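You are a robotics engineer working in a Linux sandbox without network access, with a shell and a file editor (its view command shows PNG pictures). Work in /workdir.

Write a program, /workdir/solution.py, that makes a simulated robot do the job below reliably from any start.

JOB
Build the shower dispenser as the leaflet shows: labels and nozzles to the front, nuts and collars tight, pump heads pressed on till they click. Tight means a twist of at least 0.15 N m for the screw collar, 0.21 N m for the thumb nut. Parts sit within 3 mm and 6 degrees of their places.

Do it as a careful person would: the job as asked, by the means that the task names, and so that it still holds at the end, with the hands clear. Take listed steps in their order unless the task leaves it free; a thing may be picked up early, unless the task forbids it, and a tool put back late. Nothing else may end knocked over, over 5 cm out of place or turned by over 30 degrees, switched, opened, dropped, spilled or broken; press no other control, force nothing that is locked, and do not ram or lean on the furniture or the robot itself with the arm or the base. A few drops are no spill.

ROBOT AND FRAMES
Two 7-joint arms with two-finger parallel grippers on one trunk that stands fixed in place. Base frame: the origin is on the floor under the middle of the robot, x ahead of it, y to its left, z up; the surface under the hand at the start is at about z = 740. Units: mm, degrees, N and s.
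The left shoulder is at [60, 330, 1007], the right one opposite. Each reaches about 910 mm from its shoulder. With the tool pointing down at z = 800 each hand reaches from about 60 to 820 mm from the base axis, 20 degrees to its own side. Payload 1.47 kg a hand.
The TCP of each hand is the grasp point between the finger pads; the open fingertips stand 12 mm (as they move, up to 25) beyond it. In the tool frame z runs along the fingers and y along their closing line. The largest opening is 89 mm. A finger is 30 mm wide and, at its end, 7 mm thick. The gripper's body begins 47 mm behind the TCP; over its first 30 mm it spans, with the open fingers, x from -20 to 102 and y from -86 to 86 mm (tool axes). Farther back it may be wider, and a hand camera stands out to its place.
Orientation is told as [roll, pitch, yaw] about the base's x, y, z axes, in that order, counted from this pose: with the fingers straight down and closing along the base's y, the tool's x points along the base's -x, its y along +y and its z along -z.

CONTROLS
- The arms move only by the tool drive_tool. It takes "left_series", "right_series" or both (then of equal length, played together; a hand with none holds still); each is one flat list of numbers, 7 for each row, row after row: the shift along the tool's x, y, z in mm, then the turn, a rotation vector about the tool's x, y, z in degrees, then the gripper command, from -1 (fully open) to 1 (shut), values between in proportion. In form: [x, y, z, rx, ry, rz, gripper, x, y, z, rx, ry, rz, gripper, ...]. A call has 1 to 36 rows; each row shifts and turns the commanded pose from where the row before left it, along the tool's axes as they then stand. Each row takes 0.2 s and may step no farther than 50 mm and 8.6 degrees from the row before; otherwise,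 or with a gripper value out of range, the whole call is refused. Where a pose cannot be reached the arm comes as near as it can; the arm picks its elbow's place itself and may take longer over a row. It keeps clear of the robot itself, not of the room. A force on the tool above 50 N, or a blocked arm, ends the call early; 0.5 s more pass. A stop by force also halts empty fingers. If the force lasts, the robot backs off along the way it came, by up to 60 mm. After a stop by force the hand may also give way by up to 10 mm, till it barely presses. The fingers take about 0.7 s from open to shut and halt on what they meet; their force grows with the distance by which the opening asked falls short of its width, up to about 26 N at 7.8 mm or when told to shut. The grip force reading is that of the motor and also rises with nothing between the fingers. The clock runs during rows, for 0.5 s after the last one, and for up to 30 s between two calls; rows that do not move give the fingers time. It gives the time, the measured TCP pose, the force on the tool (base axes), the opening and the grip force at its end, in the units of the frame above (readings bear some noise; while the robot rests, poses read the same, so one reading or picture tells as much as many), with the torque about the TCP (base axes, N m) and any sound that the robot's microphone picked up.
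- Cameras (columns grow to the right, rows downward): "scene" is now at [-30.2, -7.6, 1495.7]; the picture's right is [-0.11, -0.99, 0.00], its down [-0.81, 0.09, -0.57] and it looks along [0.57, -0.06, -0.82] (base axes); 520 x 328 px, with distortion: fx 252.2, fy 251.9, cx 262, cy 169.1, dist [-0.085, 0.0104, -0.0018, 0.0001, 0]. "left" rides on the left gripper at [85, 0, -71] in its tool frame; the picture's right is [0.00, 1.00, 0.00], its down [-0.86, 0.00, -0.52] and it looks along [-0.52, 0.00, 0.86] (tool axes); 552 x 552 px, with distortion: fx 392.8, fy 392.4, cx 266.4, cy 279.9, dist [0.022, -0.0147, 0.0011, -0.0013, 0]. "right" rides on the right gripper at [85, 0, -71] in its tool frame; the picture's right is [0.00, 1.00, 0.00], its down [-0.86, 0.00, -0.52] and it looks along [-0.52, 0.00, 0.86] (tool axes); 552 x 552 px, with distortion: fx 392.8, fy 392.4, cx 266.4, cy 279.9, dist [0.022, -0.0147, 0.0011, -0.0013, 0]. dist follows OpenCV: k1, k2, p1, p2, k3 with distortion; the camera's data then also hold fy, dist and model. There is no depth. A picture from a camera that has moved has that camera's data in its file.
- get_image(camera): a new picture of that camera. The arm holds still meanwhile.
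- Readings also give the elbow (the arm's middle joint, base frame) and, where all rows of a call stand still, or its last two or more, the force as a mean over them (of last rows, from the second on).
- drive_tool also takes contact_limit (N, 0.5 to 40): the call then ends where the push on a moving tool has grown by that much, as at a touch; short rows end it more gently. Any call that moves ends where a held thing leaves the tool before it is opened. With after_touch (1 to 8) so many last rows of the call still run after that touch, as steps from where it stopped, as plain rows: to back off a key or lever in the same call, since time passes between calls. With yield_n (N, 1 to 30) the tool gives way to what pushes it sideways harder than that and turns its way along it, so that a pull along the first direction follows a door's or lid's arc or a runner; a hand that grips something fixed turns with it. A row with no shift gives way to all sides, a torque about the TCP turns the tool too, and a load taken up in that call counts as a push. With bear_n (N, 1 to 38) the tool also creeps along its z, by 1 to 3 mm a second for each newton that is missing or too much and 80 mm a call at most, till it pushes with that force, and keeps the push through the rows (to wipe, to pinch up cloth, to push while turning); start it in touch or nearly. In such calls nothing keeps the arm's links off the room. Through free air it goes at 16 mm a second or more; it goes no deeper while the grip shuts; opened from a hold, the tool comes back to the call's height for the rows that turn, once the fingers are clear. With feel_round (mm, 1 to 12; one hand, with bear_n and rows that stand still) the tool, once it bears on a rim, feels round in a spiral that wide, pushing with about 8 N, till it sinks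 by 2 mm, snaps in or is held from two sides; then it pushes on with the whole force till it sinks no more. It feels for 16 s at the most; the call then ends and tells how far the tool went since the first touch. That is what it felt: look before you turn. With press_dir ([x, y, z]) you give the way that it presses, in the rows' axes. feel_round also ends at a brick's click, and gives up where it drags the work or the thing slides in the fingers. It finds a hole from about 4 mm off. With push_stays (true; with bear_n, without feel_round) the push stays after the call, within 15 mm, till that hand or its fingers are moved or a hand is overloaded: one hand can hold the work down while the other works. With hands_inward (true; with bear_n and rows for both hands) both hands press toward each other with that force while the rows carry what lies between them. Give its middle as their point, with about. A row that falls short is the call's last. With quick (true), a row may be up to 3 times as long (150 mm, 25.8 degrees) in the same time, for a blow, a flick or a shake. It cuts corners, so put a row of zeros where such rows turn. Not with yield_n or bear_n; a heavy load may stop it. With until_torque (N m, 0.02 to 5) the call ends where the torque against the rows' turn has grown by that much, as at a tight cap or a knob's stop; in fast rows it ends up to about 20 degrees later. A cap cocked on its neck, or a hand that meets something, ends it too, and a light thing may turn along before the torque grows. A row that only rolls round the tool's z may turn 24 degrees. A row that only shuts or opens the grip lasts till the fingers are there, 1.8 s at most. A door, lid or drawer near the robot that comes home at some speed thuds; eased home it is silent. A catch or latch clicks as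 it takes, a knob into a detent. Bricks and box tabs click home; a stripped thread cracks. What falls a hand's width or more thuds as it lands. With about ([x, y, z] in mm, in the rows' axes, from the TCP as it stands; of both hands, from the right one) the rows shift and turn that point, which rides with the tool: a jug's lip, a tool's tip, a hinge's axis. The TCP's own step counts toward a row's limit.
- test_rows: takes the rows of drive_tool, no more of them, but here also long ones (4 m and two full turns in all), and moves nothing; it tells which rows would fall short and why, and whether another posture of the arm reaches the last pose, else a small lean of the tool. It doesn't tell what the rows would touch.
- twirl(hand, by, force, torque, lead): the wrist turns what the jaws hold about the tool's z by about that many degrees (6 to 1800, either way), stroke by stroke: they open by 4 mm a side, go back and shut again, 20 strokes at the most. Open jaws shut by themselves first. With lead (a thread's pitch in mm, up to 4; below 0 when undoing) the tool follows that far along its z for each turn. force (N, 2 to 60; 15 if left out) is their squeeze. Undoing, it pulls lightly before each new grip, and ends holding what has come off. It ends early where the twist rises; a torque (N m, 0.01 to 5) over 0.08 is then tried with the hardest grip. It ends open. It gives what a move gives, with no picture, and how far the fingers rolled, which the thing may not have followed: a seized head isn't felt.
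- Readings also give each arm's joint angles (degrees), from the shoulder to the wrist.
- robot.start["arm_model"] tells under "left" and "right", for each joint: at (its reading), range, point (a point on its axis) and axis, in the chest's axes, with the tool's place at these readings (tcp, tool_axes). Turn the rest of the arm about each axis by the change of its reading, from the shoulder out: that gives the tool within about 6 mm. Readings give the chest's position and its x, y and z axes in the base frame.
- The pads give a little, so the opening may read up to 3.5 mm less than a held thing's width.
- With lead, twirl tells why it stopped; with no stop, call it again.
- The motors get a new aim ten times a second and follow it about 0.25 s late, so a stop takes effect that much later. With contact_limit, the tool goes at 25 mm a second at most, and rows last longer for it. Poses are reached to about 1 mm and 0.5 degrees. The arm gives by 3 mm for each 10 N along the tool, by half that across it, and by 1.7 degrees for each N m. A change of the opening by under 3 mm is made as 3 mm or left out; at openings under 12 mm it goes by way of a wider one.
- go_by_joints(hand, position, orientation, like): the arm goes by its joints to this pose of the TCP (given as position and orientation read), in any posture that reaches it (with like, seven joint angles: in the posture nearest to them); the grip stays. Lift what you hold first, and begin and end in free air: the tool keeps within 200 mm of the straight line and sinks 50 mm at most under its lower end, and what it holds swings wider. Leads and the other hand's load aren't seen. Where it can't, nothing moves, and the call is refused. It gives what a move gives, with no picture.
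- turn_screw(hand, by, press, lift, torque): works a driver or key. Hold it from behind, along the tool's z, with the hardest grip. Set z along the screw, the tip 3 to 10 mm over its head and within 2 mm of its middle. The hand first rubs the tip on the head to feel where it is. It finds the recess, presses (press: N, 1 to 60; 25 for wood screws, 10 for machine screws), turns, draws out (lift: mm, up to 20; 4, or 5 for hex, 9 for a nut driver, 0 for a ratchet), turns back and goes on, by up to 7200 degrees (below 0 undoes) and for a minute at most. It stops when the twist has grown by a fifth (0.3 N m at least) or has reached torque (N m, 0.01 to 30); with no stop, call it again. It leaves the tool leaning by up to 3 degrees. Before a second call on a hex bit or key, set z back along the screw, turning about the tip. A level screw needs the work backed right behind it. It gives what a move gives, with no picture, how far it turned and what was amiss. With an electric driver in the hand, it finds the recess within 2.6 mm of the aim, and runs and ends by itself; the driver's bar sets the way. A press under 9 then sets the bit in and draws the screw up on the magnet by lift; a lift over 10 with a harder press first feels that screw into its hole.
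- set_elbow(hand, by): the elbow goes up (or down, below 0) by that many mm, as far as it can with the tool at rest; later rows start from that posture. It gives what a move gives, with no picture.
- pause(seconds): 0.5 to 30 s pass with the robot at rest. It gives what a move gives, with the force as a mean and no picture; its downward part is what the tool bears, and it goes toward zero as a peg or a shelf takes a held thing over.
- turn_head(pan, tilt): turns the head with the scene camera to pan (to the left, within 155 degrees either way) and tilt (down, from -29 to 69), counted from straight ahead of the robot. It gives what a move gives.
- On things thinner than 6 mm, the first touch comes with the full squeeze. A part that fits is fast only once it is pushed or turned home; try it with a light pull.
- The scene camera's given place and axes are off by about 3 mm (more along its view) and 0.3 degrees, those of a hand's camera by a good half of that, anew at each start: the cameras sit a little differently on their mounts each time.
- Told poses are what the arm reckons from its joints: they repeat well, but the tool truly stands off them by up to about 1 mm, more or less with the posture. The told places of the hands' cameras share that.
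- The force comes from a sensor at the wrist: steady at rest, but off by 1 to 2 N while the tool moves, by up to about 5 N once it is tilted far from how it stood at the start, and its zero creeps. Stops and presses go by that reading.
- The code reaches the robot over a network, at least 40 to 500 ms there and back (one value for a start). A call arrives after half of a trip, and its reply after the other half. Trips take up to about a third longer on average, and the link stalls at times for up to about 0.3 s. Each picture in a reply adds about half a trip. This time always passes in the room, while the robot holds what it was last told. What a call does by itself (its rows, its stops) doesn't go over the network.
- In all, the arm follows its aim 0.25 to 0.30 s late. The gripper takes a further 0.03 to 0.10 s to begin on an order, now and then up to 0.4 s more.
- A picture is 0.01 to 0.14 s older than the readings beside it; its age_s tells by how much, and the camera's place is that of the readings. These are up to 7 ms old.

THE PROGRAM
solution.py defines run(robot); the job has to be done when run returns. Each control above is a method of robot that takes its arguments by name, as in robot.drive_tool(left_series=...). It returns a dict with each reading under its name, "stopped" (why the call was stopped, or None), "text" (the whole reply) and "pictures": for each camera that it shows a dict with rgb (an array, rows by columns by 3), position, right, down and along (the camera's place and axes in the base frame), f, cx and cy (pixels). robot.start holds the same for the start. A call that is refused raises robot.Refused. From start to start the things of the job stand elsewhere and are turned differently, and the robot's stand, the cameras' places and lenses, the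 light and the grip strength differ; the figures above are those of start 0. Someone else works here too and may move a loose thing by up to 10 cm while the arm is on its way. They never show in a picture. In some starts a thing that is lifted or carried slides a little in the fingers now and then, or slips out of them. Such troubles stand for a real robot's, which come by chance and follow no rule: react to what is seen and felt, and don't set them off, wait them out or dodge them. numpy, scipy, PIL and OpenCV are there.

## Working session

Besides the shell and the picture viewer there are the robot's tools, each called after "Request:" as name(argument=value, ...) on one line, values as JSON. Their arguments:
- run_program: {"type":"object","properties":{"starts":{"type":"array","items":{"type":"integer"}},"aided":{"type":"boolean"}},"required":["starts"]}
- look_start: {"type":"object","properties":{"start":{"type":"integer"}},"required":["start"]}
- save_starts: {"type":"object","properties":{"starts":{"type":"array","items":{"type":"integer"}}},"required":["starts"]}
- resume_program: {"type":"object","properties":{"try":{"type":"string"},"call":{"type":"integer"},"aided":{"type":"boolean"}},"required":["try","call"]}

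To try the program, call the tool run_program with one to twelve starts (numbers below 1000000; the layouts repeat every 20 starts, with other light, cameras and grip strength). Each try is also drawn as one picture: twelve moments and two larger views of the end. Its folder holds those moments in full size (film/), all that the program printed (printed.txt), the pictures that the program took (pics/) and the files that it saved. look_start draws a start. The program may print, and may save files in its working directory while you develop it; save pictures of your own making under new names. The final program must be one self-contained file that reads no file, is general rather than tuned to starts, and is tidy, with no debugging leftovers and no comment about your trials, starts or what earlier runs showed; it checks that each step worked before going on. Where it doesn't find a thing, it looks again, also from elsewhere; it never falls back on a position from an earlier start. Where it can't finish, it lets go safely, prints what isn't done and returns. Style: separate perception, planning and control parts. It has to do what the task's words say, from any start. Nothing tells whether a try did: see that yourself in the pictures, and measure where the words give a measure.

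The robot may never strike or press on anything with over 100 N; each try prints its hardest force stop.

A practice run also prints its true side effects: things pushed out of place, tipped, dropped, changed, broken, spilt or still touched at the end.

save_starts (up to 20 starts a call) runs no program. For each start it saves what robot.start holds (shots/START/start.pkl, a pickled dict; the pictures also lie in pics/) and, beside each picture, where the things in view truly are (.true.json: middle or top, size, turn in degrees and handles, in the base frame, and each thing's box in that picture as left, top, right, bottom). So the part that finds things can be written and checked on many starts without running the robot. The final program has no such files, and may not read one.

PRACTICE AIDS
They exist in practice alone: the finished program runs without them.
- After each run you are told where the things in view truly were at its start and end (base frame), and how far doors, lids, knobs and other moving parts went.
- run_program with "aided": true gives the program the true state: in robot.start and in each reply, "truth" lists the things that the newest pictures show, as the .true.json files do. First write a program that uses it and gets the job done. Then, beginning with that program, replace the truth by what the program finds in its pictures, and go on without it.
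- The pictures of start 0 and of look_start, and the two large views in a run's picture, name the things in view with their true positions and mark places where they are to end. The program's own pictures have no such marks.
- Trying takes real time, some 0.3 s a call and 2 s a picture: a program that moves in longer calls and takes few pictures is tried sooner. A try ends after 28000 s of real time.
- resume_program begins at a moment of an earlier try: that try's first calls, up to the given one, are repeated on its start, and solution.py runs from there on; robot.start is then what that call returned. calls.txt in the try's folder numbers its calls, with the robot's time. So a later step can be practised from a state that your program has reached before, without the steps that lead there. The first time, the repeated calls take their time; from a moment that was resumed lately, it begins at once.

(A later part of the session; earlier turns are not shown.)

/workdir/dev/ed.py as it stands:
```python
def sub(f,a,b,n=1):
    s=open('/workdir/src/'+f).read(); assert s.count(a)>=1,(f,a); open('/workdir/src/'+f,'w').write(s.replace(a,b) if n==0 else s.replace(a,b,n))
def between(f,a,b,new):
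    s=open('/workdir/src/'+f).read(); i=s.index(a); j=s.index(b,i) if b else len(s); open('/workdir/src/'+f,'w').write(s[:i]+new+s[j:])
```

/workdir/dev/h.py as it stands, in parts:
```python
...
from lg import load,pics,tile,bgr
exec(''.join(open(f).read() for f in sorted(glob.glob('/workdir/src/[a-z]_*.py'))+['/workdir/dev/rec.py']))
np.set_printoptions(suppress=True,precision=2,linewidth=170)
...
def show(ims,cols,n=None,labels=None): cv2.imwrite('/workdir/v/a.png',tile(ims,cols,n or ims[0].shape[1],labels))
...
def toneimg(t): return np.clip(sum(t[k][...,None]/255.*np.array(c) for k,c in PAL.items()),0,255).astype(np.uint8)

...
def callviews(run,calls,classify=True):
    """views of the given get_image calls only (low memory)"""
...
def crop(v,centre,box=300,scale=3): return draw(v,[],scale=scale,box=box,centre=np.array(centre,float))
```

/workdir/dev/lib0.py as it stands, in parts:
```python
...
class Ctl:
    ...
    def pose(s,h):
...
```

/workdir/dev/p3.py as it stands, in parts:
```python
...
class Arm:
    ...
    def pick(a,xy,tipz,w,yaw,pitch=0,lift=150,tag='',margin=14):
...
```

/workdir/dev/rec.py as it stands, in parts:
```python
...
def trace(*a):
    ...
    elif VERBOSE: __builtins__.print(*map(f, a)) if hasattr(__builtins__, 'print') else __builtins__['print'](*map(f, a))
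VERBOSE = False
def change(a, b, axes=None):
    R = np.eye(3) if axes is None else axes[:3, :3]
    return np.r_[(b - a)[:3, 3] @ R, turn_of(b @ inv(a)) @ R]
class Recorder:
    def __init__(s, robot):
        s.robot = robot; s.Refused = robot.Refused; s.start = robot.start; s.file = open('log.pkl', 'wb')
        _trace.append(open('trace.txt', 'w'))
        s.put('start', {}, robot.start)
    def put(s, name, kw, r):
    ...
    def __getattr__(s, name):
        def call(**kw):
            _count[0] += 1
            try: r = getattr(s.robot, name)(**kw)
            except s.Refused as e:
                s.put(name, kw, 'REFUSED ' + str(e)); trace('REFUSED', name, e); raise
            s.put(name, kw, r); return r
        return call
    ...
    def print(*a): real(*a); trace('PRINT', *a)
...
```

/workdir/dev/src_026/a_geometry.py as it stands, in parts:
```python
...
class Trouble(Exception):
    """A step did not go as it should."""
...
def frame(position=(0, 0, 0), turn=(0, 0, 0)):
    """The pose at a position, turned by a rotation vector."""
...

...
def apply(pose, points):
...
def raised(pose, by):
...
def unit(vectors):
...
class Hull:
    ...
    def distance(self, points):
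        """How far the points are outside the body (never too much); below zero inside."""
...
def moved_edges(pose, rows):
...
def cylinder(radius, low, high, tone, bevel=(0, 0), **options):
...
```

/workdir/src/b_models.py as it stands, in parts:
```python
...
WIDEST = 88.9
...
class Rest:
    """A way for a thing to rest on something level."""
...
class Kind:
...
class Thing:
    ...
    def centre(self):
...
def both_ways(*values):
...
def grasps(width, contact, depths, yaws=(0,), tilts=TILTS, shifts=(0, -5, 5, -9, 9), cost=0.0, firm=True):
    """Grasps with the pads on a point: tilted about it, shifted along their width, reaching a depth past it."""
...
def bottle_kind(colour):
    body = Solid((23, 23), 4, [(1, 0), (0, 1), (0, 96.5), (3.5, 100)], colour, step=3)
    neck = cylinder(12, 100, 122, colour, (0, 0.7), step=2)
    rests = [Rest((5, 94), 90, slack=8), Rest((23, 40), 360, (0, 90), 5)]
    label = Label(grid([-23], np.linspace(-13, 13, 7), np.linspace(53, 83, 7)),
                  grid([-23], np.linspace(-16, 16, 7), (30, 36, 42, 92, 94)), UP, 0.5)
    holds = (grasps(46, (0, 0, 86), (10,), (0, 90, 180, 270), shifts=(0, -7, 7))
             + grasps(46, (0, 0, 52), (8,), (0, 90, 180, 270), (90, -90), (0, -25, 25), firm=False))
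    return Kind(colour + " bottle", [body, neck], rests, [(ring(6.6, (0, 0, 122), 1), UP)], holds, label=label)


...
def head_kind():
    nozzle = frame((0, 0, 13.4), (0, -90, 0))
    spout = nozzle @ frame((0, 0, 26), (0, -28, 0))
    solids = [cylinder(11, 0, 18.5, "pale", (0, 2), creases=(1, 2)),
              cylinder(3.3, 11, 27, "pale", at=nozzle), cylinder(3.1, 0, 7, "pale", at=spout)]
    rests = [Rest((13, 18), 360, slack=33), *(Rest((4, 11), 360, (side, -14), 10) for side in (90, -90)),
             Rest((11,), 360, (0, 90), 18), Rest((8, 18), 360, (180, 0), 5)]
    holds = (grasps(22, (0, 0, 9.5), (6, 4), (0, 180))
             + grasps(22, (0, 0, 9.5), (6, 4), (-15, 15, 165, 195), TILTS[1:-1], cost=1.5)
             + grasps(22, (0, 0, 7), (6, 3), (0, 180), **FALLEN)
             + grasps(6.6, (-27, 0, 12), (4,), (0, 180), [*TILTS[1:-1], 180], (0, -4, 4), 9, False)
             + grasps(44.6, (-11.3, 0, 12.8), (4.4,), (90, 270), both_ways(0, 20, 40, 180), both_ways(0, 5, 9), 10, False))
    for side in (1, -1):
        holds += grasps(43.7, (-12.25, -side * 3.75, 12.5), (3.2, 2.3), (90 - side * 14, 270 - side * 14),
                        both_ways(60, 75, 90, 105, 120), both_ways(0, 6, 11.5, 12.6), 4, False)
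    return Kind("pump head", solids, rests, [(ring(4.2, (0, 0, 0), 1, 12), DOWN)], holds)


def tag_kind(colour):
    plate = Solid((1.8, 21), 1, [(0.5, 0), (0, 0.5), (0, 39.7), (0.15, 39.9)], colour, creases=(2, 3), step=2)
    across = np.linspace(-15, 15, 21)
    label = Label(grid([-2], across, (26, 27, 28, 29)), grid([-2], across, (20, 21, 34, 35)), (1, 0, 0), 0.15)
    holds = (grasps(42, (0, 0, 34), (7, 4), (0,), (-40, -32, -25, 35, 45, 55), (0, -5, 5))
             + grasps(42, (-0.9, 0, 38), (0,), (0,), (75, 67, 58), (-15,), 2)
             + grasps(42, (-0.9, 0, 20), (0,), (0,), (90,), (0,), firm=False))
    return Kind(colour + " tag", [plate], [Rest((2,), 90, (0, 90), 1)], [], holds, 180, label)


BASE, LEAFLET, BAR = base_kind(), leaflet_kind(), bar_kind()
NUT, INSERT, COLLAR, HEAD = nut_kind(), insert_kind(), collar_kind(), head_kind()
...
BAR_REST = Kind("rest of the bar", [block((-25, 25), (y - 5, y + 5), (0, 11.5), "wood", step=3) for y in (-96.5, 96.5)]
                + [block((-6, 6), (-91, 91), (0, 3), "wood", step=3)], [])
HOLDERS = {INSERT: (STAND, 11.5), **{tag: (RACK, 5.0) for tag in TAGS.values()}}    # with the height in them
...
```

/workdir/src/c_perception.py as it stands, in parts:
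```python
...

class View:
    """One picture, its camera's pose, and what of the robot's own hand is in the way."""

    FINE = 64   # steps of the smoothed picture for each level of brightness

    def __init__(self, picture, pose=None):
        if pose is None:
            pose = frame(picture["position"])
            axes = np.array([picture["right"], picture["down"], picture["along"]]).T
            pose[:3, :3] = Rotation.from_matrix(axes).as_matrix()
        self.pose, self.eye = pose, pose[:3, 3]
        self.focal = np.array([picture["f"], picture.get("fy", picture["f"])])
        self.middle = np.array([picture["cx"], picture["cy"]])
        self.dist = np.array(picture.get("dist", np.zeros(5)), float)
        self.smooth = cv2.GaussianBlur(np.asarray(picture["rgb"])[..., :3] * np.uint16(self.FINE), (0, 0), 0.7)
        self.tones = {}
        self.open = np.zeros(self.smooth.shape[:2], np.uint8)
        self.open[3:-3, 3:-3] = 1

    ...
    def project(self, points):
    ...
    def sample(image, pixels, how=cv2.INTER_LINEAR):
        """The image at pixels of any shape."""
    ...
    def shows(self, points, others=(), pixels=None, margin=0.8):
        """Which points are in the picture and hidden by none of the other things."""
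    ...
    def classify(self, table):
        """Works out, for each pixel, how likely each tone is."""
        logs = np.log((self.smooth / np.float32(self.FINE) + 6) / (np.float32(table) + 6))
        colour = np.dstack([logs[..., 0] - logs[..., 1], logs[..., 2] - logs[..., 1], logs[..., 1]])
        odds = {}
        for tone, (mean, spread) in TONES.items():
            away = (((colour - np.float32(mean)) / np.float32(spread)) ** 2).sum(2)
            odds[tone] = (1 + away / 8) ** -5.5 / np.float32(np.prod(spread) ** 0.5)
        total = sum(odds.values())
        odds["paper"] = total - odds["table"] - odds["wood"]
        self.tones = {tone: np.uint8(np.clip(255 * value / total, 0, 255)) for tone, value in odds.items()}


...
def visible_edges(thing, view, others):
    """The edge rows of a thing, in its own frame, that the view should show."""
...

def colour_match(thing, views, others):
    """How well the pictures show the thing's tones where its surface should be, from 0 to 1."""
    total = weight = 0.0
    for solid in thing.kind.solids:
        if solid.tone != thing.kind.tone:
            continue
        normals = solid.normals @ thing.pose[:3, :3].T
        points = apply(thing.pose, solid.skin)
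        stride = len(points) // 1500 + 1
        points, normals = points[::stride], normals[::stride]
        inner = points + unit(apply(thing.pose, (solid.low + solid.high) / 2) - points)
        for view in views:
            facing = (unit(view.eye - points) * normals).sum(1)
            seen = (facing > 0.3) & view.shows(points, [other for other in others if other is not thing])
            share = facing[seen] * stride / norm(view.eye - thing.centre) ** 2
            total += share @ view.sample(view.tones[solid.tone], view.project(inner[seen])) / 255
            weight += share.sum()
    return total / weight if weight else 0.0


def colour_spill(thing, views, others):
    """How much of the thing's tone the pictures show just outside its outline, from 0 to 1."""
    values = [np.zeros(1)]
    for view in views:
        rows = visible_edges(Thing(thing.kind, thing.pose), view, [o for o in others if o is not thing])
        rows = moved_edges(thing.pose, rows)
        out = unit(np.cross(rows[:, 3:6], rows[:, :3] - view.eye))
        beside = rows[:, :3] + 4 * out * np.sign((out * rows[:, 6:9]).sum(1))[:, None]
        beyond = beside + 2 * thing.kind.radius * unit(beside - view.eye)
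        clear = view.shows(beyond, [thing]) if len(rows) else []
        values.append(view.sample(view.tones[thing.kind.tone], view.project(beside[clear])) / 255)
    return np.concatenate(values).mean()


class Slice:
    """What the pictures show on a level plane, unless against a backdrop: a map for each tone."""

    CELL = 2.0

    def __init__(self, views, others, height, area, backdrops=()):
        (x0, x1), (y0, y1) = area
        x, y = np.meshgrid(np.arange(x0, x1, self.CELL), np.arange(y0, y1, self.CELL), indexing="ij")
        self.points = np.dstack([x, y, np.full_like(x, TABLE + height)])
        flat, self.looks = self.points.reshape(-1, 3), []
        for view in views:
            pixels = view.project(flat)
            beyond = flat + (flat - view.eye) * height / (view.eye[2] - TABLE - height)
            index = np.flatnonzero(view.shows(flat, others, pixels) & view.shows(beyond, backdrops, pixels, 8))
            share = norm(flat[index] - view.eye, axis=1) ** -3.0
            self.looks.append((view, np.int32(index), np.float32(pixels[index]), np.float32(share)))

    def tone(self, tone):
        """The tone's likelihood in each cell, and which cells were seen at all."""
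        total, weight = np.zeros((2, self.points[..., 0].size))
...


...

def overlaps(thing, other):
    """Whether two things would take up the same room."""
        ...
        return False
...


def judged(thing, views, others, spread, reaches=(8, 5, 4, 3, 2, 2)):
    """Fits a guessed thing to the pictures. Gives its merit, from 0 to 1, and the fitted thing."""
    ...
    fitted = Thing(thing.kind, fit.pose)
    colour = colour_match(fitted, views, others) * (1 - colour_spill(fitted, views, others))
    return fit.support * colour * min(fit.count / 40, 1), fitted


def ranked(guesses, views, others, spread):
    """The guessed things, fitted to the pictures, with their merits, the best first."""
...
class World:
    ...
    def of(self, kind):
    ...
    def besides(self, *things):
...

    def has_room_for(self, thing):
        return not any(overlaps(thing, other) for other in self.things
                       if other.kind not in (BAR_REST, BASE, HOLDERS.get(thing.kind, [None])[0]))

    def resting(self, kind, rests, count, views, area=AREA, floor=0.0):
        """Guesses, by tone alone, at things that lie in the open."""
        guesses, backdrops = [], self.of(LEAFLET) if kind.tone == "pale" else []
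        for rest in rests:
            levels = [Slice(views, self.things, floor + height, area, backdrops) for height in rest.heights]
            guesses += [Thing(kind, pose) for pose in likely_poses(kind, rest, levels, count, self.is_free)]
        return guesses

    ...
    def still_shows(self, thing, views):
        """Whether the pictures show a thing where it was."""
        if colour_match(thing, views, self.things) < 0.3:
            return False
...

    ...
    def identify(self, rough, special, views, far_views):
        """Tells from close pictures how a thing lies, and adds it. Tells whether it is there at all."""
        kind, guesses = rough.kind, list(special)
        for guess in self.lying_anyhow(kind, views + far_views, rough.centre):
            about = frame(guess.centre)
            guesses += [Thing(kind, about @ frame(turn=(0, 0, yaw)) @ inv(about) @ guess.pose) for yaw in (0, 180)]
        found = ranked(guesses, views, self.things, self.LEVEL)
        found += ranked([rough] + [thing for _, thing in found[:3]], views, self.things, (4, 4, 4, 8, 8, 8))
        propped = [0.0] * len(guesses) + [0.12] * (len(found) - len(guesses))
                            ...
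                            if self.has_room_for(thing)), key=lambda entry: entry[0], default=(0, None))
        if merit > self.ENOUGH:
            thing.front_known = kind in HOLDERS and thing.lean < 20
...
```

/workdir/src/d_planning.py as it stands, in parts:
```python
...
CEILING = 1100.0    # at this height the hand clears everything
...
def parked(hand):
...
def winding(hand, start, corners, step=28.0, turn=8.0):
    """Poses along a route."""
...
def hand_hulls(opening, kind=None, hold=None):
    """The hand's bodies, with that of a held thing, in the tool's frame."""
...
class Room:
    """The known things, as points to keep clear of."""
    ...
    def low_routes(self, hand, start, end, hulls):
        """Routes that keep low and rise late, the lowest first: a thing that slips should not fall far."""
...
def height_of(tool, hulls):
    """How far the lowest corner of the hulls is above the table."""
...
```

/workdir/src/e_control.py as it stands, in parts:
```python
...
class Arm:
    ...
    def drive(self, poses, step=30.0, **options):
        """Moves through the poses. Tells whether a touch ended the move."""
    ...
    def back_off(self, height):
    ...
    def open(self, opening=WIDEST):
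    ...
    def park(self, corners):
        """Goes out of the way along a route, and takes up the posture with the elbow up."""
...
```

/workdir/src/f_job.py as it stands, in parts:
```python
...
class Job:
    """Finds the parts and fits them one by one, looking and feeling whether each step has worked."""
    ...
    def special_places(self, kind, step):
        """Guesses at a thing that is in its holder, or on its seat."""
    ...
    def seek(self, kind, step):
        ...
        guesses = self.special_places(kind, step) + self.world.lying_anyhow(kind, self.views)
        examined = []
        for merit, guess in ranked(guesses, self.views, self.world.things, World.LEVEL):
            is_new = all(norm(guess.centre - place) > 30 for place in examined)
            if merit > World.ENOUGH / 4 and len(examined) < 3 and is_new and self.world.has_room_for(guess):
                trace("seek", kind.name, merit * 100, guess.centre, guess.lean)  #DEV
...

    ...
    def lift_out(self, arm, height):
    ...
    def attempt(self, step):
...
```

View /workdir/v/a.png

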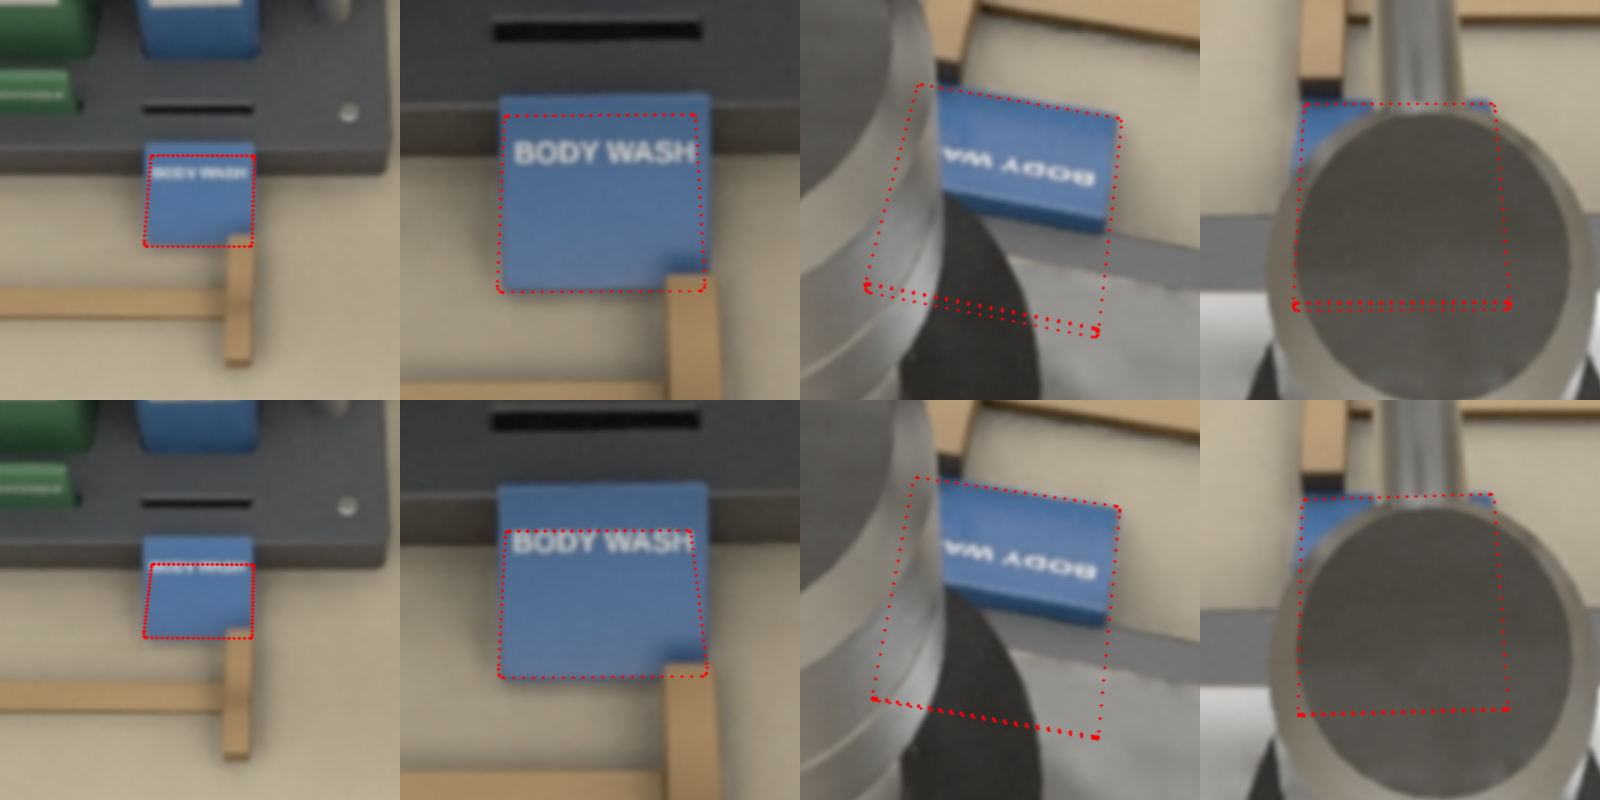

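```bash
cd /workdir; grep -n "seek\|identify\|survey\|PRINT\|HEARD" runs/026_start28/trace.txt | cut -c1-200 | sed -n '6,22p'; echo; grep -n "seek\|identify\|survey\|PRINT\|HEARD" runs/026_start2/trace.txt | cut -c1-200 | sed -n '1,22p'; cat dev/replay.py; cat dev/lg.py
```

```text
243:912 HEARD thud
244:912 PRINT Trouble: the right arm stopped in row 23 (right hand): the held thing left the tool; the commanded pose is now the measured one.
245:971 seek pump head 14.0 [727.5,-226.9,748.1] 90.0
246:995 identify pump head [(9, 179, 749), (9, 0, 749), (8, 180, 771), (7, 0, 771), (6, 89, 748), (5, 0, 749), (5, 89, 748), (4, 89, 770), (4, 89, 770), (4, 89, 748), (4, 180, 749), (3, 0, 771), (3, 8
247:995 seek pump head 13.0 [718.,175.1,749.2] 0.0
248:1019 identify pump head [(6, 179, 771), (5, 179, 749), (5, 89, 770), (5, 0, 749), (4, 180, 749), (4, 0, 771), (4, 89, 748), (4, 89, 748), (3, 89, 770), (3, 0, 749), (3, 89, 748), (3, 89, 748), (2,
249:1019 seek pump head 9.5 [558.9,-69.3,911.8] 0.0
250:1043 identify pump head [(7, 0, 903), (5, 0, 911), (4, 0, 771), (2, 0, 771), (7, 5, 912), (7, 4, 902), (6, 4, 911), (4, 14, 770)]
251:1043 survey 22 ['pump head']
252:1113 seek pump head 6.8 [558.6,-69.1,903.2] 0.0
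253:1137 identify pump head [(8, 0, 911), (7, 0, 903), (6, 89, 770), (5, 89, 770), (5, 89, 770), (2, 89, 770), (10, 83, 761), (9, 5, 901), (8, 5, 912), (8, 5, 902)]
254:1137 survey 22 ['pump head']
255:1137 PRINT Trouble: no pump head is to be found.
256:1191 seek pump head 26.3 [614.6,-343.7,749.2] 180.0
257:1215 identify pump head [(21, 180, 749), (14, 89, 748), (11, 0, 749), (10, 89, 748), (8, 0, 749), (7, 180, 749), (6, 89, 748), (6, 89, 748), (21, 178, 748), (21, 171, 747), (14, 91, 746), (12, 1, 
258:1215 survey 23 []
259:1215 PRINT Trouble: there is no way to take the pump head to its place.

1:61 survey 23 []
190:661 HEARD thud
191:661 PRINT Trouble: the right arm stopped in row 27 (right hand): the held thing left the tool; the commanded pose is now the measured one.
192:662 HEARD thud, thud
193:720 seek pump head 20.8 [681.5,62.2,748.1] 90.0
194:736 identify pump head [(17, 0, 771), (17, 0, 749), (16, 180, 771), (12, 89, 770), (11, 89, 748), (11, 89, 770), (10, 89, 770), (9, 0, 771), (9, 0, 749), (8, 180, 771), (7, 89, 748), (6, 89, 770),
195:736 seek pump head 9.3 [562.5,16.,911.7] 0.0
196:760 identify pump head [(7, 0, 903), (7, 0, 911), (5, 89, 770), (5, 89, 770), (4, 89, 770), (4, 0, 771), (3, 0, 771), (2, 180, 771), (2, 179, 771), (2, 89, 770), (10, 2, 911), (9, 8, 902), (9, 3, 
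197:760 seek pump head 8.4 [661.2,31.7,748.1] 90.0
198:784 identify pump head [(9, 89, 770), (9, 89, 770), (7, 89, 770), (7, 0, 771), (6, 0, 749), (5, 179, 749), (5, 89, 748), (5, 89, 748), (4, 89, 748), (4, 180, 771), (3, 89, 770), (3, 180, 771), (3,
199:784 survey 22 ['pump head']
200:854 seek pump head 11.1 [689.6,64.4,748.1] 90.0
201:862 identify pump head [(9, 0, 771), (6, 89, 770), (6, 89, 748), (6, 89, 748), (4, 0, 749), (4, 89, 770), (4, 0, 771), (4, 180, 749), (3, 89, 748), (3, 89, 748), (2, 180, 771), (2, 180, 749), (1, 
202:862 seek pump head 7.5 [489.3,-242.4,770.1] 90.0
203:886 identify pump head [(29, 0, 749), (9, 180, 771), (8, 89, 770), (7, 180, 771), (7, 89, 770), (6, 0, 771), (5, 89, 770), (5, 89, 770), (2, 0, 771), (1, 0, 749), (29, 0, 749), (11, 178, 769), (10
204:886 seek pump head 7.0 [672.6,55.3,771.2] 180.0
205:910 identify pump head [(12, 89, 770), (11, 180, 771), (9, 89, 770), (9, 0, 771), (8, 89, 770), (8, 180, 771), (7, 0, 749), (6, 0, 771), (6, 89, 770), (4, 89, 748), (4, 180, 749), (3, 89, 748), (3
206:910 survey 22 ['pump head']
213:935 HEARD thud
214:935 PRINT Trouble: the right arm stopped in row 19 (right hand): the held thing left the tool; the commanded pose is now the measured one.
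215:994 seek pump head 41.3 [370.4,-43.6,749.2] 180.0
216:1018 identify pump head [(37, 179, 749), (23, 0, 749), (23, 89, 748), (19, 89, 748), (14, 180, 749), (11, 89, 748), (9, 0, 749), (8, 89, 748), (40, 177, 748), (40, 177, 748), (22, 0, 749), (22, 89
"""python3 dev/replay.py RUN CALL : replays a run's own program offline, pickles the things at that call"""
import sys,pickle,os,resource,time; sys.path.insert(0,'/workdir/dev')
os.environ['OMP_NUM_THREADS']='1'
run,stop=sys.argv[1],int(sys.argv[2])
src=open(run+'/solution.py').read()
G={'__name__':'__main__'}; G=globals(); _r,_s=run,stop
exec(compile(src,'solution.py','exec'),G)
class Stop(BaseException): pass
class Fake:
    class Refused(Exception): pass
    def __init__(s): s.f=open(_r+'/log.pkl','rb'); s.start=pickle.load(s.f)[2]; s.n=0
    def __getattr__(s,name):
        def call(**kw):
            s.n+=1
            if s.n>=_s: raise Stop
            n,k,r=pickle.load(s.f); assert n==name,(s.n,n,name)
            if isinstance(r,str): raise s.Refused(r)
            return r
        return call
job=Job(Fake()); t0=time.time()
try: job.build()
except Stop: pass
pickle.dump(([(t.kind.name,t.pose) for t in job.world.things],job.world.table),open('/workdir/dev/state.pkl','wb'))
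print('time',time.time()-t0,'peak MB',resource.getrusage(resource.RUSAGE_SELF).ru_maxrss/1024)
import pickle,sys,glob,cv2,numpy as np
def load(run):
    run=run if '/' in run else sorted(glob.glob(f'/workdir/runs/{run}*'))[0]
    L=[]; f=open(run+'/log.pkl','rb')
    while True:
        try: L.append(pickle.load(f))
        except (EOFError,pickle.UnpicklingError): return L
def pics(L):
    out=[]; last=L[0][2]
    for i,(n,k,r) in enumerate(L):
        if isinstance(r,str): continue
        if 'left_position' in r: last=r
        if n=='get_image':
            for c,p in r['pictures'].items(): out.append(dict(i=i,hand=c,pic=p,r=last,truth=r.get('truth')))
    return out
def tile(ims,cols,n,labels=None):
    o=[]
    for j,im in enumerate(ims):
        im=cv2.resize(np.ascontiguousarray(im),(n,int(n*im.shape[0]/im.shape[1])),interpolation=cv2.INTER_AREA if n<im.shape[1] else cv2.INTER_CUBIC)
        pad=np.zeros((n,n,3),np.uint8); pad[:im.shape[0]]=im[:n]
        if labels: cv2.putText(pad,str(labels[j]),(5,n-8),0,0.55,(0,255,255),1)
        o.append(pad)
    while len(o)%cols: o.append(o[0]*0)
    return np.vstack([np.hstack(o[i:i+cols]) for i in range(0,len(o),cols)])
def bgr(p):
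    im=p['pic']['rgb'][...,::-1]
    return im if p['hand']=='scene' else im[::-1,::-1]
if __name__=='__main__':
    P=pics(load(sys.argv[1]))
    if len(sys.argv)<3: print([(j,p['i'],p['hand'][0]) for j,p in enumerate(P)])
    else:
        idx=[j for j in eval(sys.argv[2]) if j<len(P)]
        cv2.imwrite('/workdir/v/a.png',tile([bgr(P[j]) for j in idx],int(sys.argv[3]) if len(sys.argv)>3 else 4,int(sys.argv[4]) if len(sys.argv)>4 else 460,[f"{j} call {P[j]['i']} {P[j]['hand']}" for j in idx]))
```

```bash
cd /workdir; cat > /tmp/l.py <<'E'
exec(open('/workdir/dev/h.py').read())
ims=[]
for run,rng_,p in (('026_start28',range(913,972),(614.6,-343.7,749.2)),('026_start2/',range(936,995),(370.4,-43.6,749.2))):
    V=callviews(run.rstrip('/') if run[-1]!='/' else '026_start[2]/',list(rng_)) if run[-1]!='/' else None
    if V is None:
        import glob as G; real=G.glob; G.glob=lambda pat: ['/workdir/runs/026_start2']; V=callviews('x',list(rng_)); G.glob=real
    V=sorted([v for v in V.values() if v.shows(np.array([p]))[0]],key=lambda v:norm(v.eye-p))[:6]
    while len(V)<6: V.append(V[-1])
    ims+=[crop(v,p,260,4) for v in V]
    for v in V:
        c=(v.project(np.array(p))+.5)*4; im=cv2.resize(toneimg(v.tones),None,fx=4,fy=4); ims.append(cv2.getRectSubPix(im,(260,260),(float(c[0]),float(c[1])))[::-1,::-1])
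show(ims,6,260)
E
python3 /tmp/l.py
```

```text
(no output)
```

View /workdir/v/a.png

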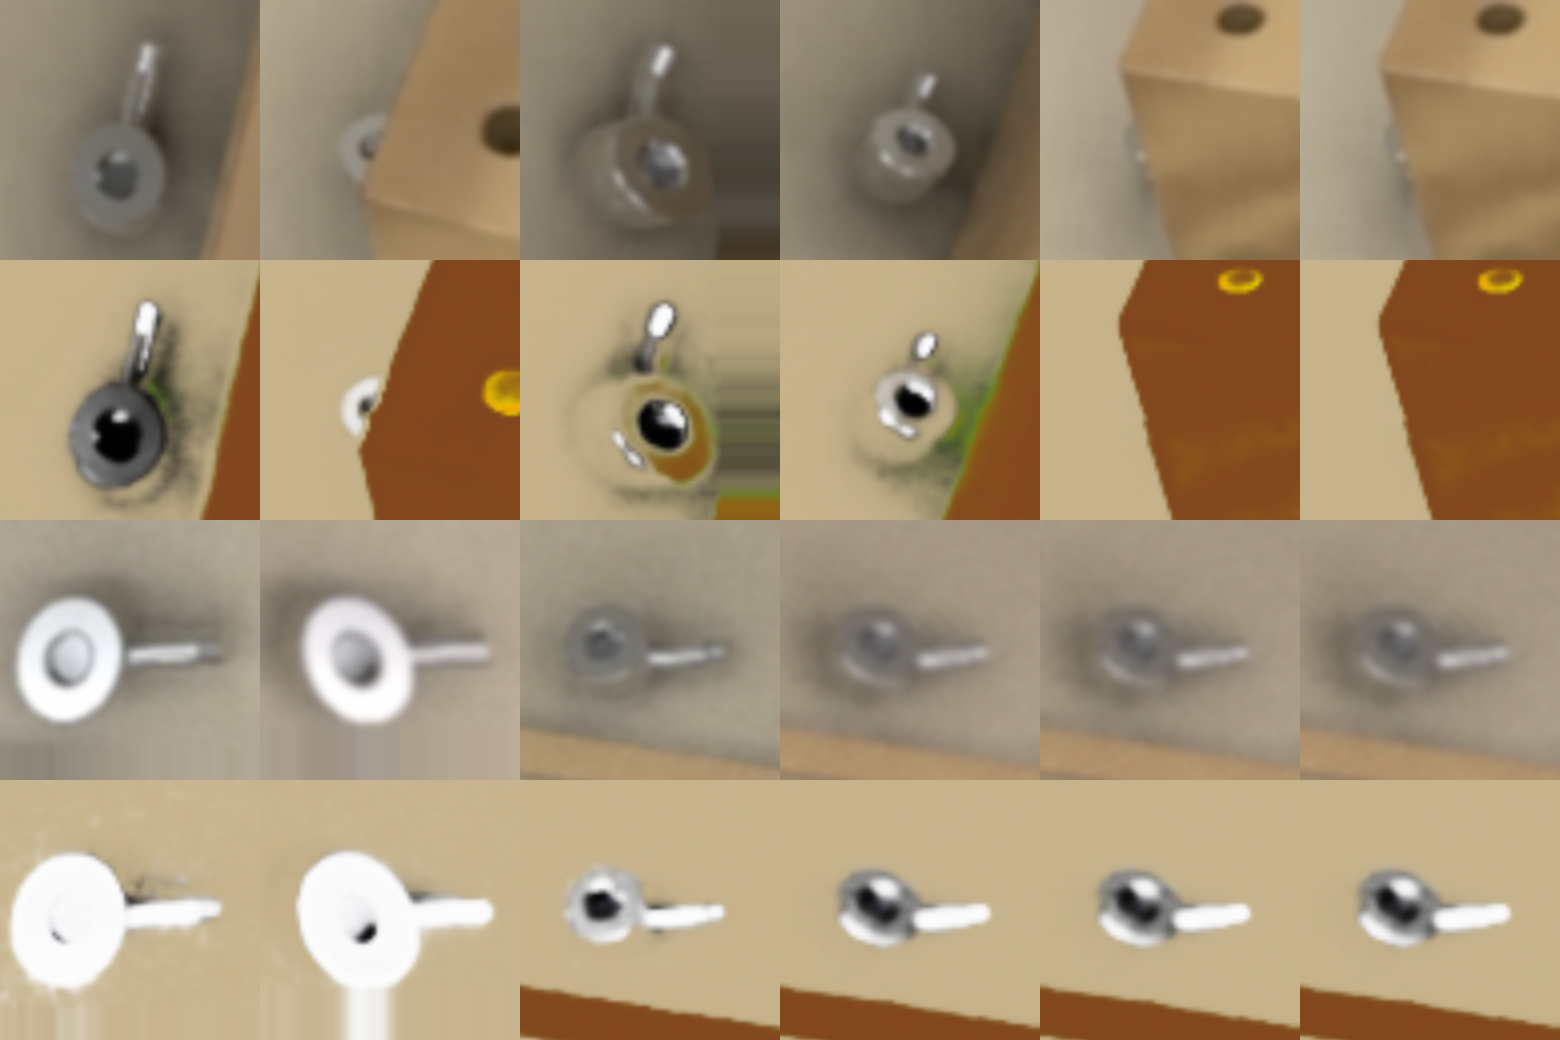

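```bash
cd /workdir; cat > /tmp/e.py <<'E'
exec(open('/workdir/dev/ed.py').read())
C='c_perception.py'; B='b_models.py'; F='f_job.py'
sub(B,'UP, 0.5)','UP, 0.8)'); sub(B,'(1, 0, 0), 0.15)','(1, 0, 0), 0.25)')
between(B,'''    solids = [cylinder(11, 0, 18.5, "pale"''','''    holds = (grasps(22''','''    solids = [cylinder(11, 0, 18.5, "chrome", (0, 2), creases=(1, 2)),
              cylinder(3.3, 11, 27, "chrome", at=nozzle), cylinder(3.1, 0, 7, "chrome", at=spout)]
    rests = [Rest((13, 18), 360, slack=33), *(Rest((9, 19), 360, (side, -14), 10) for side in (90, -90)),
             Rest((19,), 360, (0, 90), 18), Rest((8, 18), 360, (180, 0), 5)]
''')
sub(B,'''             + grasps(42, (-0.9, 0, 20), (0,), (0,), (90,), (0,), firm=False))
    return Kind(colour + " tag", [plate], [Rest((2,), 90, (0, 90), 1)]''','''             + grasps(42, (-0.9, 0, 20), (0,), (0,), (90,), both_ways(0, 12, 24), 8, False)
             + grasps(42, (0, 0, 20), (4,), (0,), (30, 50, 70, 110), both_ways(0, 8, 16), 8, False))
    return Kind(colour + " tag", [plate], [Rest((2,), 90, (0, 90), 40)]''')
sub(C,'''        odds["paper"] = total - odds["table"] - odds["wood"]
''','''        odds["paper"] = total - odds["table"] - odds["wood"]
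        odds["chrome"] = odds["pale"] + odds["dark"] / 2
''')
sub(C,'''

class View:''','''GREYS = ("pale", "dark", "chrome", "paper")


class View:''')
between(C,'def colour_match','class Slice','''def colour_match(thing, views, others):
    """How well the pictures show the thing's tones where its surface should be, from 0 to 1."""
    total = weight = 0.0
    for solid in thing.kind.solids:
        normals = solid.normals @ thing.pose[:3, :3].T
        points = apply(thing.pose, solid.skin)
        stride = len(points) // 1500 + 1
        points, normals = points[::stride], normals[::stride]
        inner = points + unit(apply(thing.pose, (solid.low + solid.high) / 2) - points)
        for view in views if solid.tone == thing.kind.tone else []:
            ways = unit(view.eye - points)
            facing = (ways * normals).sum(1)
            mirrors_table = (solid.tone == "chrome") & (2 * facing * normals[:, 2] < ways[:, 2])
            seen = (facing > 0.3) & ~mirrors_table & view.shows(points, others)
            share = facing[seen] * stride / norm(view.eye - thing.centre) ** 2
            total += share @ view.sample(view.tones[solid.tone], view.project(inner[seen])) / 255
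            weight += share.sum()
    return total / weight if weight else 0.0


def colour_spill(thing, views, others, doubt):
    """How much of the thing's tone shows just outside its outline; the doubt counts for grey on grey."""
    values, greys = [np.zeros(1)], [other for other in others if {other.kind.tone, thing.kind.tone} <= set(GREYS)]
    for view in views:
        rows = moved_edges(thing.pose, visible_edges(thing, view, others))
        out = unit(np.cross(rows[:, 3:6], rows[:, :3] - view.eye))
        beside = rows[:, :3] + 4 * out * np.sign((out * rows[:, 6:9]).sum(1))[:, None]
        beyond = beside + 400 * unit(beside - view.eye)
        clear = view.shows(beyond, [thing])
        tone = view.sample(view.tones[thing.kind.tone], view.project(beside[clear])) / 255
        values.append(np.where(view.shows(beyond[clear], greys), tone, np.minimum(tone, doubt)))
    return np.concatenate(values).mean()


''')
sub(C,'''(1 - colour_spill(fitted, views, others))''','''(1 - colour_spill(fitted, views, others, 1 - fit.support))''')
sub(C,'''        if colour_match(thing, views, self.things) < 0.3:''','''        if colour_match(thing, views, self.besides(thing)) < 0.3:''')
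between(C,'def overlaps','def judged','''def depths(thing, other, points):
    """How far points of a thing are outside another thing; below zero inside."""
    if norm(thing.centre - other.centre) > thing.kind.radius + other.kind.radius:
        return np.full(1, np.inf)
    points = apply(inv(other.pose) @ thing.pose, points)
    return np.min([solid.distance(points) for solid in other.kind.solids], 0)


def propped_up(thing):
    """Guesses at a thing that looks as if it lay so, but is raised at one side."""
    corners = apply(thing.pose, thing.kind.corners)
    for axis, angle in itertools.product(thing.pose[:3, :3].T, both_ways(12, 25, 40)):
        if abs(axis[2]) < 0.5:
            turn = frame(turn=angle * unit(axis * (1, 1, 0)))
            foot = corners[apply(turn, corners)[:, 2].argmin()]
            yield Thing(thing.kind, frame((*foot[:2], corners[:, 2].min())) @ turn @ frame(-foot) @ thing.pose)


''')
between(C,'    def has_room_for','    def resting','''    def has_room_for(self, thing):
        """Whether a thing keeps out of the known things, other than those that it may stand in."""
        hollow = (BAR_REST, BASE, HOLDERS.get(thing.kind, [None])[0]) if thing.lean < 15 else ()
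        return all((depths(thing, other, thing.kind.flesh) < 0).sum() <= 3
                   for other in self.things if other.kind not in hollow)

    def is_near(self, thing, distance):
        return any(depths(thing, other, thing.kind.skin).min() < distance for other in self.things)

''')
between(C,'''        found = ranked(guesses, views, self.things, self.LEVEL)
        found +=''','''        if merit > self.ENOUGH:''','''        level = ranked(guesses, views, self.things, self.LEVEL)
        best = [rough] + [thing for _, thing in level[:3]]
        tipped = [guess for thing in best[1:3] for guess in propped_up(thing) if self.is_near(guess, 6)]
        askew = ranked(best + tipped, views, self.things, (5, 5, 5, 8, 8, 8))
        found = level + [(merit - 0.08, thing) for merit, thing in askew if self.is_near(thing, 3)]
        trace("identify", kind.name, [(int(m * 100), int(t.lean), int(t.centre[2])) for m, t in level[:4]], [(int(m * 100), int(t.lean), int(t.centre[2])) for m, t in askew[:3]])  #DEV
        merit, thing = max((entry for entry in found if self.has_room_for(entry[1])),
                           key=lambda entry: entry[0], default=(0, None))
''')
sub(C,'''self.of(LEAFLET) if kind.tone == "pale" else []''','''self.of(LEAFLET) if kind.tone in ("pale", "chrome") else []''')
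sub(F,'len(examined) < 3','len(examined) < 4')
E
python3 /tmp/e.py; grep -n "colour_match(" src/*.py; cat dev/t.py
```

```text
src/c_perception.py:285:def colour_match(thing, views, others):
src/c_perception.py:399:    colour = colour_match(fitted, views, others) * (1 - colour_spill(fitted, views, others, 1 - fit.support))
src/c_perception.py:517:            found = sorted(((colour_match(guess, views, self.things) - 0.1, guess) for guess in self.in_holder(kind)),
src/c_perception.py:536:        if colour_match(thing, views, self.besides(thing)) < 0.3:
exec(open('/workdir/dev/h.py').read())
def one(s):
    cv2.setNumThreads(1); DEBUG.clear()
    V,T=survey(s); t0=time.time(); H=V[1:]; W=World(H); out=f'{s:2d} '
    W.take_stock(H,V[0])
    for k,n in STOCK.items():
        f=W.of(k); tr=[t for t in T if t.kind is k]; e=max([min([norm(t.pose[:2,3]-g.pose[:2,3]) for g in f]+[99]) for t in tr]+[0])
        lo,hi=min([g.merit for g in f]+[9]),max([g.merit for g in DEBUG if g.kind is k and not any(overlaps(g,x) for x in f)]+[0])
        if len(f)!=n or lo<0.3 or hi>lo-0.12 or e>3.5: out+=f"{k.name[-9:]}{'' if len(f)==n else '!!'} {lo*100:2.0f}/{hi*100:2.0f} {e:.0f}|"
    out+=' hy %.0f '%max(abs(wrapped(heading(t.pose[:2,0])-heading(min(W.of(HEAD),key=lambda g:norm(g.centre-t.centre)).pose[:2,0]))) for t in T if t.kind is HEAD)
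    out+=' gone:'+','.join(t.kind.name for t in W.things if t.kind not in (LEAFLET,BAR_REST) and not W.still_shows(t,H))
    for k in BOTTLES.values():
        b=W.of(k)[0]; un=find_label(b,H,W.things); tr=[t for t in T if t.kind is k][0]
        out+=(' ?' if un else ' ok' if abs(wrapped(heading(b.pose[:2,0])-heading(tr.pose[:2,0])))<5 else ' WRONG')
        if un: b.pose=b.pose@frame(turn=(0,0,90*round(wrapped(heading(tr.pose[:2,0])-heading(b.pose[:2,0]))/90)))
    return out+f' {len(W.things)} {time.time()-t0:.0f}s',([(t.kind.name,t.pose) for t in W.things],W.table)
from multiprocessing import Pool
R=Pool(2).map(one,eval(sys.argv[1]) if len(sys.argv)>1 else range(20))
for r in R: print(r[0])
F=pickle.load(open('dev/found.pkl','rb'))
for r in R: F[int(r[0][:2])]=r[1]
pickle.dump(F,open('dev/found.pkl','wb'))
```

```bash
cd /workdir; cat > /tmp/e.py <<'E'
exec(open('/workdir/dev/ed.py').read())
C='c_perception.py'
sub(C,'''(BAR_REST, BASE, HOLDERS.get(thing.kind, [None])[0]) if thing.lean < 15 else ()''','''(BAR_REST, BASE, HOLDERS.get(thing.kind, [None])[0]) if thing.lean < 15 else (BAR_REST,)''')
sub(C,'''[(merit - 0.08, thing) for merit, thing in askew if self.is_near(thing, 3)]''','''[(merit - (0.07 if self.is_near(thing, 3) else 0.15), thing) for merit, thing in askew]''')
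E
python3 /tmp/e.py; sed -i 's/overlaps(g,x)/(depths(g,x,g.kind.flesh)<0).sum()>3/' dev/t.py; time python3 dev/t.py
```

```text
 0  hy 4  gone: ok ok ok 23 64s
 1  hy 4  gone: ? ok ? 23 60s
 2  hy 6  gone: ok ok ok 23 58s
 3  hy 5  gone: ? ? ok 23 64s
 4  hy 3  gone: ok ? ? 23 58s
 5  hy 5  gone: ? ok ? 23 60s
 6  hy 4  gone: ok ? ok 23 69s
 7  hy 9  gone: ? ok ok 23 55s
 8  hy 3  gone: ok ok ok 23 53s
 9  hy 5  gone: ? ? ok 23 68s
10  hy 4  gone: ? ? ? 23 53s
11  hy 6  gone: ok ok ? 23 53s
12  hy 4  gone: ok ok ok 23 50s
13  hy 4  gone: ok ok ? 23 50s
14  hy 6  gone: ok ok ok 23 49s
15 mp insert 82/ 0 4| hy 3  gone: ok ? ok 23 50s
16  hy 4  gone: ok ? ok 23 52s
17  hy 3  gone: ok ? ok 23 49s
18  hy 7  gone: ? ? ? 23 28s
19  hy 6  gone: ? ok ? 23 27s
real	9m31.779s
user	18m14.277s
sys	0m10.924s
```

```bash
cd /workdir; cat > /tmp/e.py <<'E'
exec(open('/workdir/dev/ed.py').read())
C='c_perception.py'; F='f_job.py'
sub(C,'''        self.tones = {}
''','''        self.tones = {}
        self.call = picture.get("call")  #DEV
''')
sub(C,'''        kind, guesses = rough.kind, list(special)
''','''        kind, guesses = rough.kind, list(special)
        dump("identify", self, rough=rough, special=special, views=views, far=far_views)  #DEV
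''')
sub(F,'''        examined = []
''','''        examined = []
        dump("seek", self.world, kind=kind.name, special=self.special_places(kind, step), far=self.views)  #DEV
''')
s=open('/workdir/dev/rec.py').read()
s=s.replace("""            s.put(name, kw, r); return r""","""            for p in (r.get('pictures') or {}).values(): p['call'] = _count[0]
            s.put(name, kw, r); return r""")
s=s.replace("VERBOSE = False","""VERBOSE = False
def dump(what, world, **items):
    def plain(v):
        if isinstance(v, Thing): return (v.kind.name, v.pose)
        if isinstance(v, View): return v.call
        return [plain(x) for x in v] if isinstance(v, list) else v
    if _trace:
        with open('dumps.pkl', 'ab') as f: _pickle.dump(dict(what=what, call=_count[0], things=plain(world.things), table=world.table, **{k: plain(v) for k, v in items.items()}), f)""")
open('/workdir/dev/rec.py','w').write(s)
E
python3 /tmp/e.py; cat > dev/inject.py <<'E'

ATTEMPTS = 6
_carry = Job.carry
def _run(robot):
    job = Job(robot)
    rng = np.random.default_rng(int(abs(robot.start["left_position"][0] * 10 + robot.start["right_position"][1] * 100)) + SEED)
    due = [False]
    def carry(self, arm):
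        if not due[0]:
            return _carry(self, arm)
        due[0] = False
        plan = self.plan
        hulls = hand_hulls(plan.pick.grasp.width, plan.thing.kind, plan.pick.grasp.hold)
        route = next(filter(arm.can_follow, Room(self.world.things).low_routes(arm.hand, arm.aim, plan.carry[-1], hulls)), plan.carry)
        self.lift_out(arm, min(route[0][2, 3] - arm.aim[2, 3], 18))
        poses = winding(arm.hand, arm.aim, [raised(arm.aim, route[0][2, 3] - arm.aim[2, 3]), *route])
        n = int(rng.uniform(0.1, 1) * len(poses)) + 1
        arm.drive(poses[:n])
        trace("INJECT", plan.thing.kind.name, n, len(poses), (arm.aim @ inv(self.hold))[:3, 3], height_of(arm.aim, hulls))
        arm.grip = max(1 - 2 * (arm.opening + 9) / WIDEST, -1.0)
        arm.drive(poses[n:n + 2] or [arm.aim])
        arm.back_off(30) if not poses[n:n + 2] else None
        self.hold = None
        raise Trouble("injected")
    Job.carry = carry
    for arm in job.arms.values():
        arm.park([raised(arm.aim, CEILING - arm.aim[2, 3]), parked(arm.hand)])
    for i, step in enumerate(job.steps):
        job.tried.clear()
        if step.on and not step.on.part or step.kind is NUT and not job.steps[3].part:
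            continue
        due[0] = i in WHICH
        for _ in range(ATTEMPTS):
            if not step.part:
                job.attempt(step)
        trace("STEP", step.name, bool(step.part))
        if not step.part and i < 4:
            break
    print("undone", [step.name for step in job.steps if not step.part])
E
printf 'SEED = 0\nWHICH = range(18)\n' > /tmp/opt.py; dev/build.sh "/tmp/opt.py dev/inject.py"
```

```text
2062 solution.py
```

Request:
run_program(starts=[1,6], aided=true)

```text
start 1: the program ran to its end; ended at 2816 s after 1569 calls; force stops 0; side effects: none; picture: runs/027_start1/film.png
truly, at the start (base frame, mm): shampoo refill bottle middle [370.0, 71.0, 801.0], turned 177.0 degrees; pump insert middle [502.0, -443.0, 815.0], turned -97.0 degrees; shampoo tag middle [428.0, 247.0, 765.0], turned -122.0 degrees; conditioner refill bottle middle [637.0, 128.0, 801.0], turned 123.0 degrees; pump insert middle [556.0, -449.0, 815.0], turned -97.0 degrees; conditioner tag middle [485.0, 341.0, 765.0], turned -122.0 degrees; body wash refill bottle middle [593.0, 265.0, 801.0], turned 173.0 degrees; body wash tag middle [456.0, 294.0, 765.0], turned -122.0 degrees; locking bar middle [480.0, 38.0, 754.0], turned -89.0 degrees; screw collar middle [415.0, -137.0, 748.0], turned -92.0 degrees; pump head middle [709.0, -177.0, 749.0], turned -35.0 degrees; screw collar middle [439.0, -249.0, 748.0], turned -104.0 degrees; pump head middle [619.0, -316.0, 749.0], turned -89.0 degrees; screw collar middle [501.0, -362.0, 748.0], turned -134.0 degrees; pump head middle [596.0, -227.0, 749.0], turned -41.0 degrees; thumb nut middle [554.0, 153.0, 747.0], turned -126.0 degrees
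truly, at the end (base frame, mm): shampoo refill bottle middle [622.0, 18.0, 807.0], turned -89.0 degrees; pump insert middle [502.0, -443.0, 815.0], turned -97.0 degrees; shampoo tag middle [428.0, 247.0, 765.0], turned -122.0 degrees; conditioner refill bottle middle [705.0, 328.0, 763.0], turned 17.0 degrees; pump insert middle [556.0, -449.0, 815.0], turned -97.0 degrees; conditioner tag middle [485.0, 341.0, 765.0], turned -122.0 degrees; body wash refill bottle middle [590.0, 271.0, 801.0], turned 176.0 degrees; pump insert middle [611.0, -455.0, 815.0], turned -97.0 degrees; body wash tag middle [456.0, 294.0, 765.0], turned -122.0 degrees; locking bar middle [480.0, 38.0, 754.0], turned -89.0 degrees; screw collar middle [415.0, -137.0, 748.0], turned -92.0 degrees; screw collar middle [439.0, -249.0, 748.0], turned -104.0 degrees; pump head middle [619.0, -316.0, 749.0], turned -89.0 degrees; screw collar middle [501.0, -362.0, 748.0], turned -134.0 degrees; pump head middle [369.0, -331.0, 749.0], turned 128.0 degrees; thumb nut middle [554.0, 153.0, 747.0], turned -126.0 degrees
Trouble: injected.
Trouble: injected.
Trouble: no green bottle is to be found.
Trouble: no green bottle is to be found.
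Trouble: no green bottle is to be found.
Trouble: no green bottle is to be found.
Trouble: no green bottle is to be found.
undone ['green bottle', 'blue bottle', 'locking bar', 'left thumb nut', 'right thumb nut', 'insert of the orange bottle', 'insert of the green bottle', 'insert of the blue bottle', 'collar of the orange bottle', 'collar of the green bottle', 'collar of the blue bottle', 'head of the orange bottle', 'head of the green bottle', 'head of the blue bottle', 'orange tag', 'green tag', 'blue tag']

start 6: the program ran to its end; ended at 3516 s after 2059 calls; force stops 0; side effects: none; picture: runs/027_start6/film.png
truly, at the start (base frame, mm): shampoo refill bottle middle [725.0, 302.0, 801.0], turned -34.0 degrees; pump insert middle [499.0, -317.0, 815.0], turned -115.0 degrees; shampoo tag middle [429.0, 355.0, 765.0], turned -66.0 degrees; conditioner refill bottle middle [543.0, 403.0, 801.0], turned 53.0 degrees; pump insert middle [548.0, -340.0, 815.0], turned -115.0 degrees; conditioner tag middle [385.0, 456.0, 765.0], turned -66.0 degrees; body wash refill bottle middle [696.0, 161.0, 801.0], turned -23.0 degrees; pump insert middle [598.0, -364.0, 815.0], turned -115.0 degrees; body wash tag middle [407.0, 405.0, 765.0], turned -66.0 degrees; locking bar middle [433.0, 116.0, 754.0], turned -98.0 degrees; screw collar middle [384.0, -146.0, 748.0], turned -70.0 degrees; pump head middle [637.0, -131.0, 749.0], turned -40.0 degrees; screw collar middle [507.0, -201.0, 748.0], turned -86.0 degrees; pump head middle [579.0, -204.0, 749.0], turned 154.0 degrees; screw collar middle [392.0, -250.0, 748.0], turned -129.0 degrees; pump head middle [466.0, -81.0, 749.0], turned -172.0 degrees
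truly, at the end (base frame, mm): shampoo refill bottle middle [622.0, 118.0, 807.0], turned -90.0 degrees; pump insert middle [499.0, -317.0, 815.0], turned -115.0 degrees; shampoo tag middle [429.0, 355.0, 765.0], turned -66.0 degrees; conditioner refill bottle middle [450.0, -109.0, 763.0], turned 136.0 degrees; pump insert middle [548.0, -340.0, 815.0], turned -115.0 degrees; conditioner tag middle [385.0, 456.0, 765.0], turned -66.0 degrees; body wash refill bottle middle [698.0, 161.0, 801.0], turned -26.0 degrees; pump insert middle [598.0, -364.0, 815.0], turned -115.0 degrees; body wash tag middle [407.0, 405.0, 765.0], turned -66.0 degrees; locking bar middle [433.0, 116.0, 754.0], turned -98.0 degrees; screw collar middle [384.0, -146.0, 748.0], turned -70.0 degrees; pump head middle [637.0, -131.0, 749.0], turned -40.0 degrees; screw collar middle [512.0, -228.0, 748.0], turned -100.0 degrees; pump head middle [591.0, -229.0, 749.0], turned 175.0 degrees; screw collar middle [392.0, -250.0, 748.0], turned -129.0 degrees; pump head middle [474.0, -151.0, 749.0], turned -136.0 degrees
Trouble: injected.
Trouble: there is no way to take the orange bottle to its place.
Trouble: injected.
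Trouble: the right arm ended 14 mm and 0 degrees short of its pose.
Trouble: the right arm ended 14 mm and 0 degrees short of its pose.
Trouble: no green bottle is to be found.
Trouble: no green bottle is to be found.
Trouble: no green bottle is to be found.
Trouble: no green bottle is to be found.
undone ['green bottle', 'blue bottle', 'locking bar', 'left thumb nut', 'right thumb nut', 'insert of the orange bottle', 'insert of the green bottle', 'insert of the blue bottle', 'collar of the orange bottle', 'collar of the green bottle', 'collar of the blue bottle', 'head of the orange bottle', 'head of the green bottle', 'head of the blue bottle', 'orange tag', 'green tag', 'blue tag']
```

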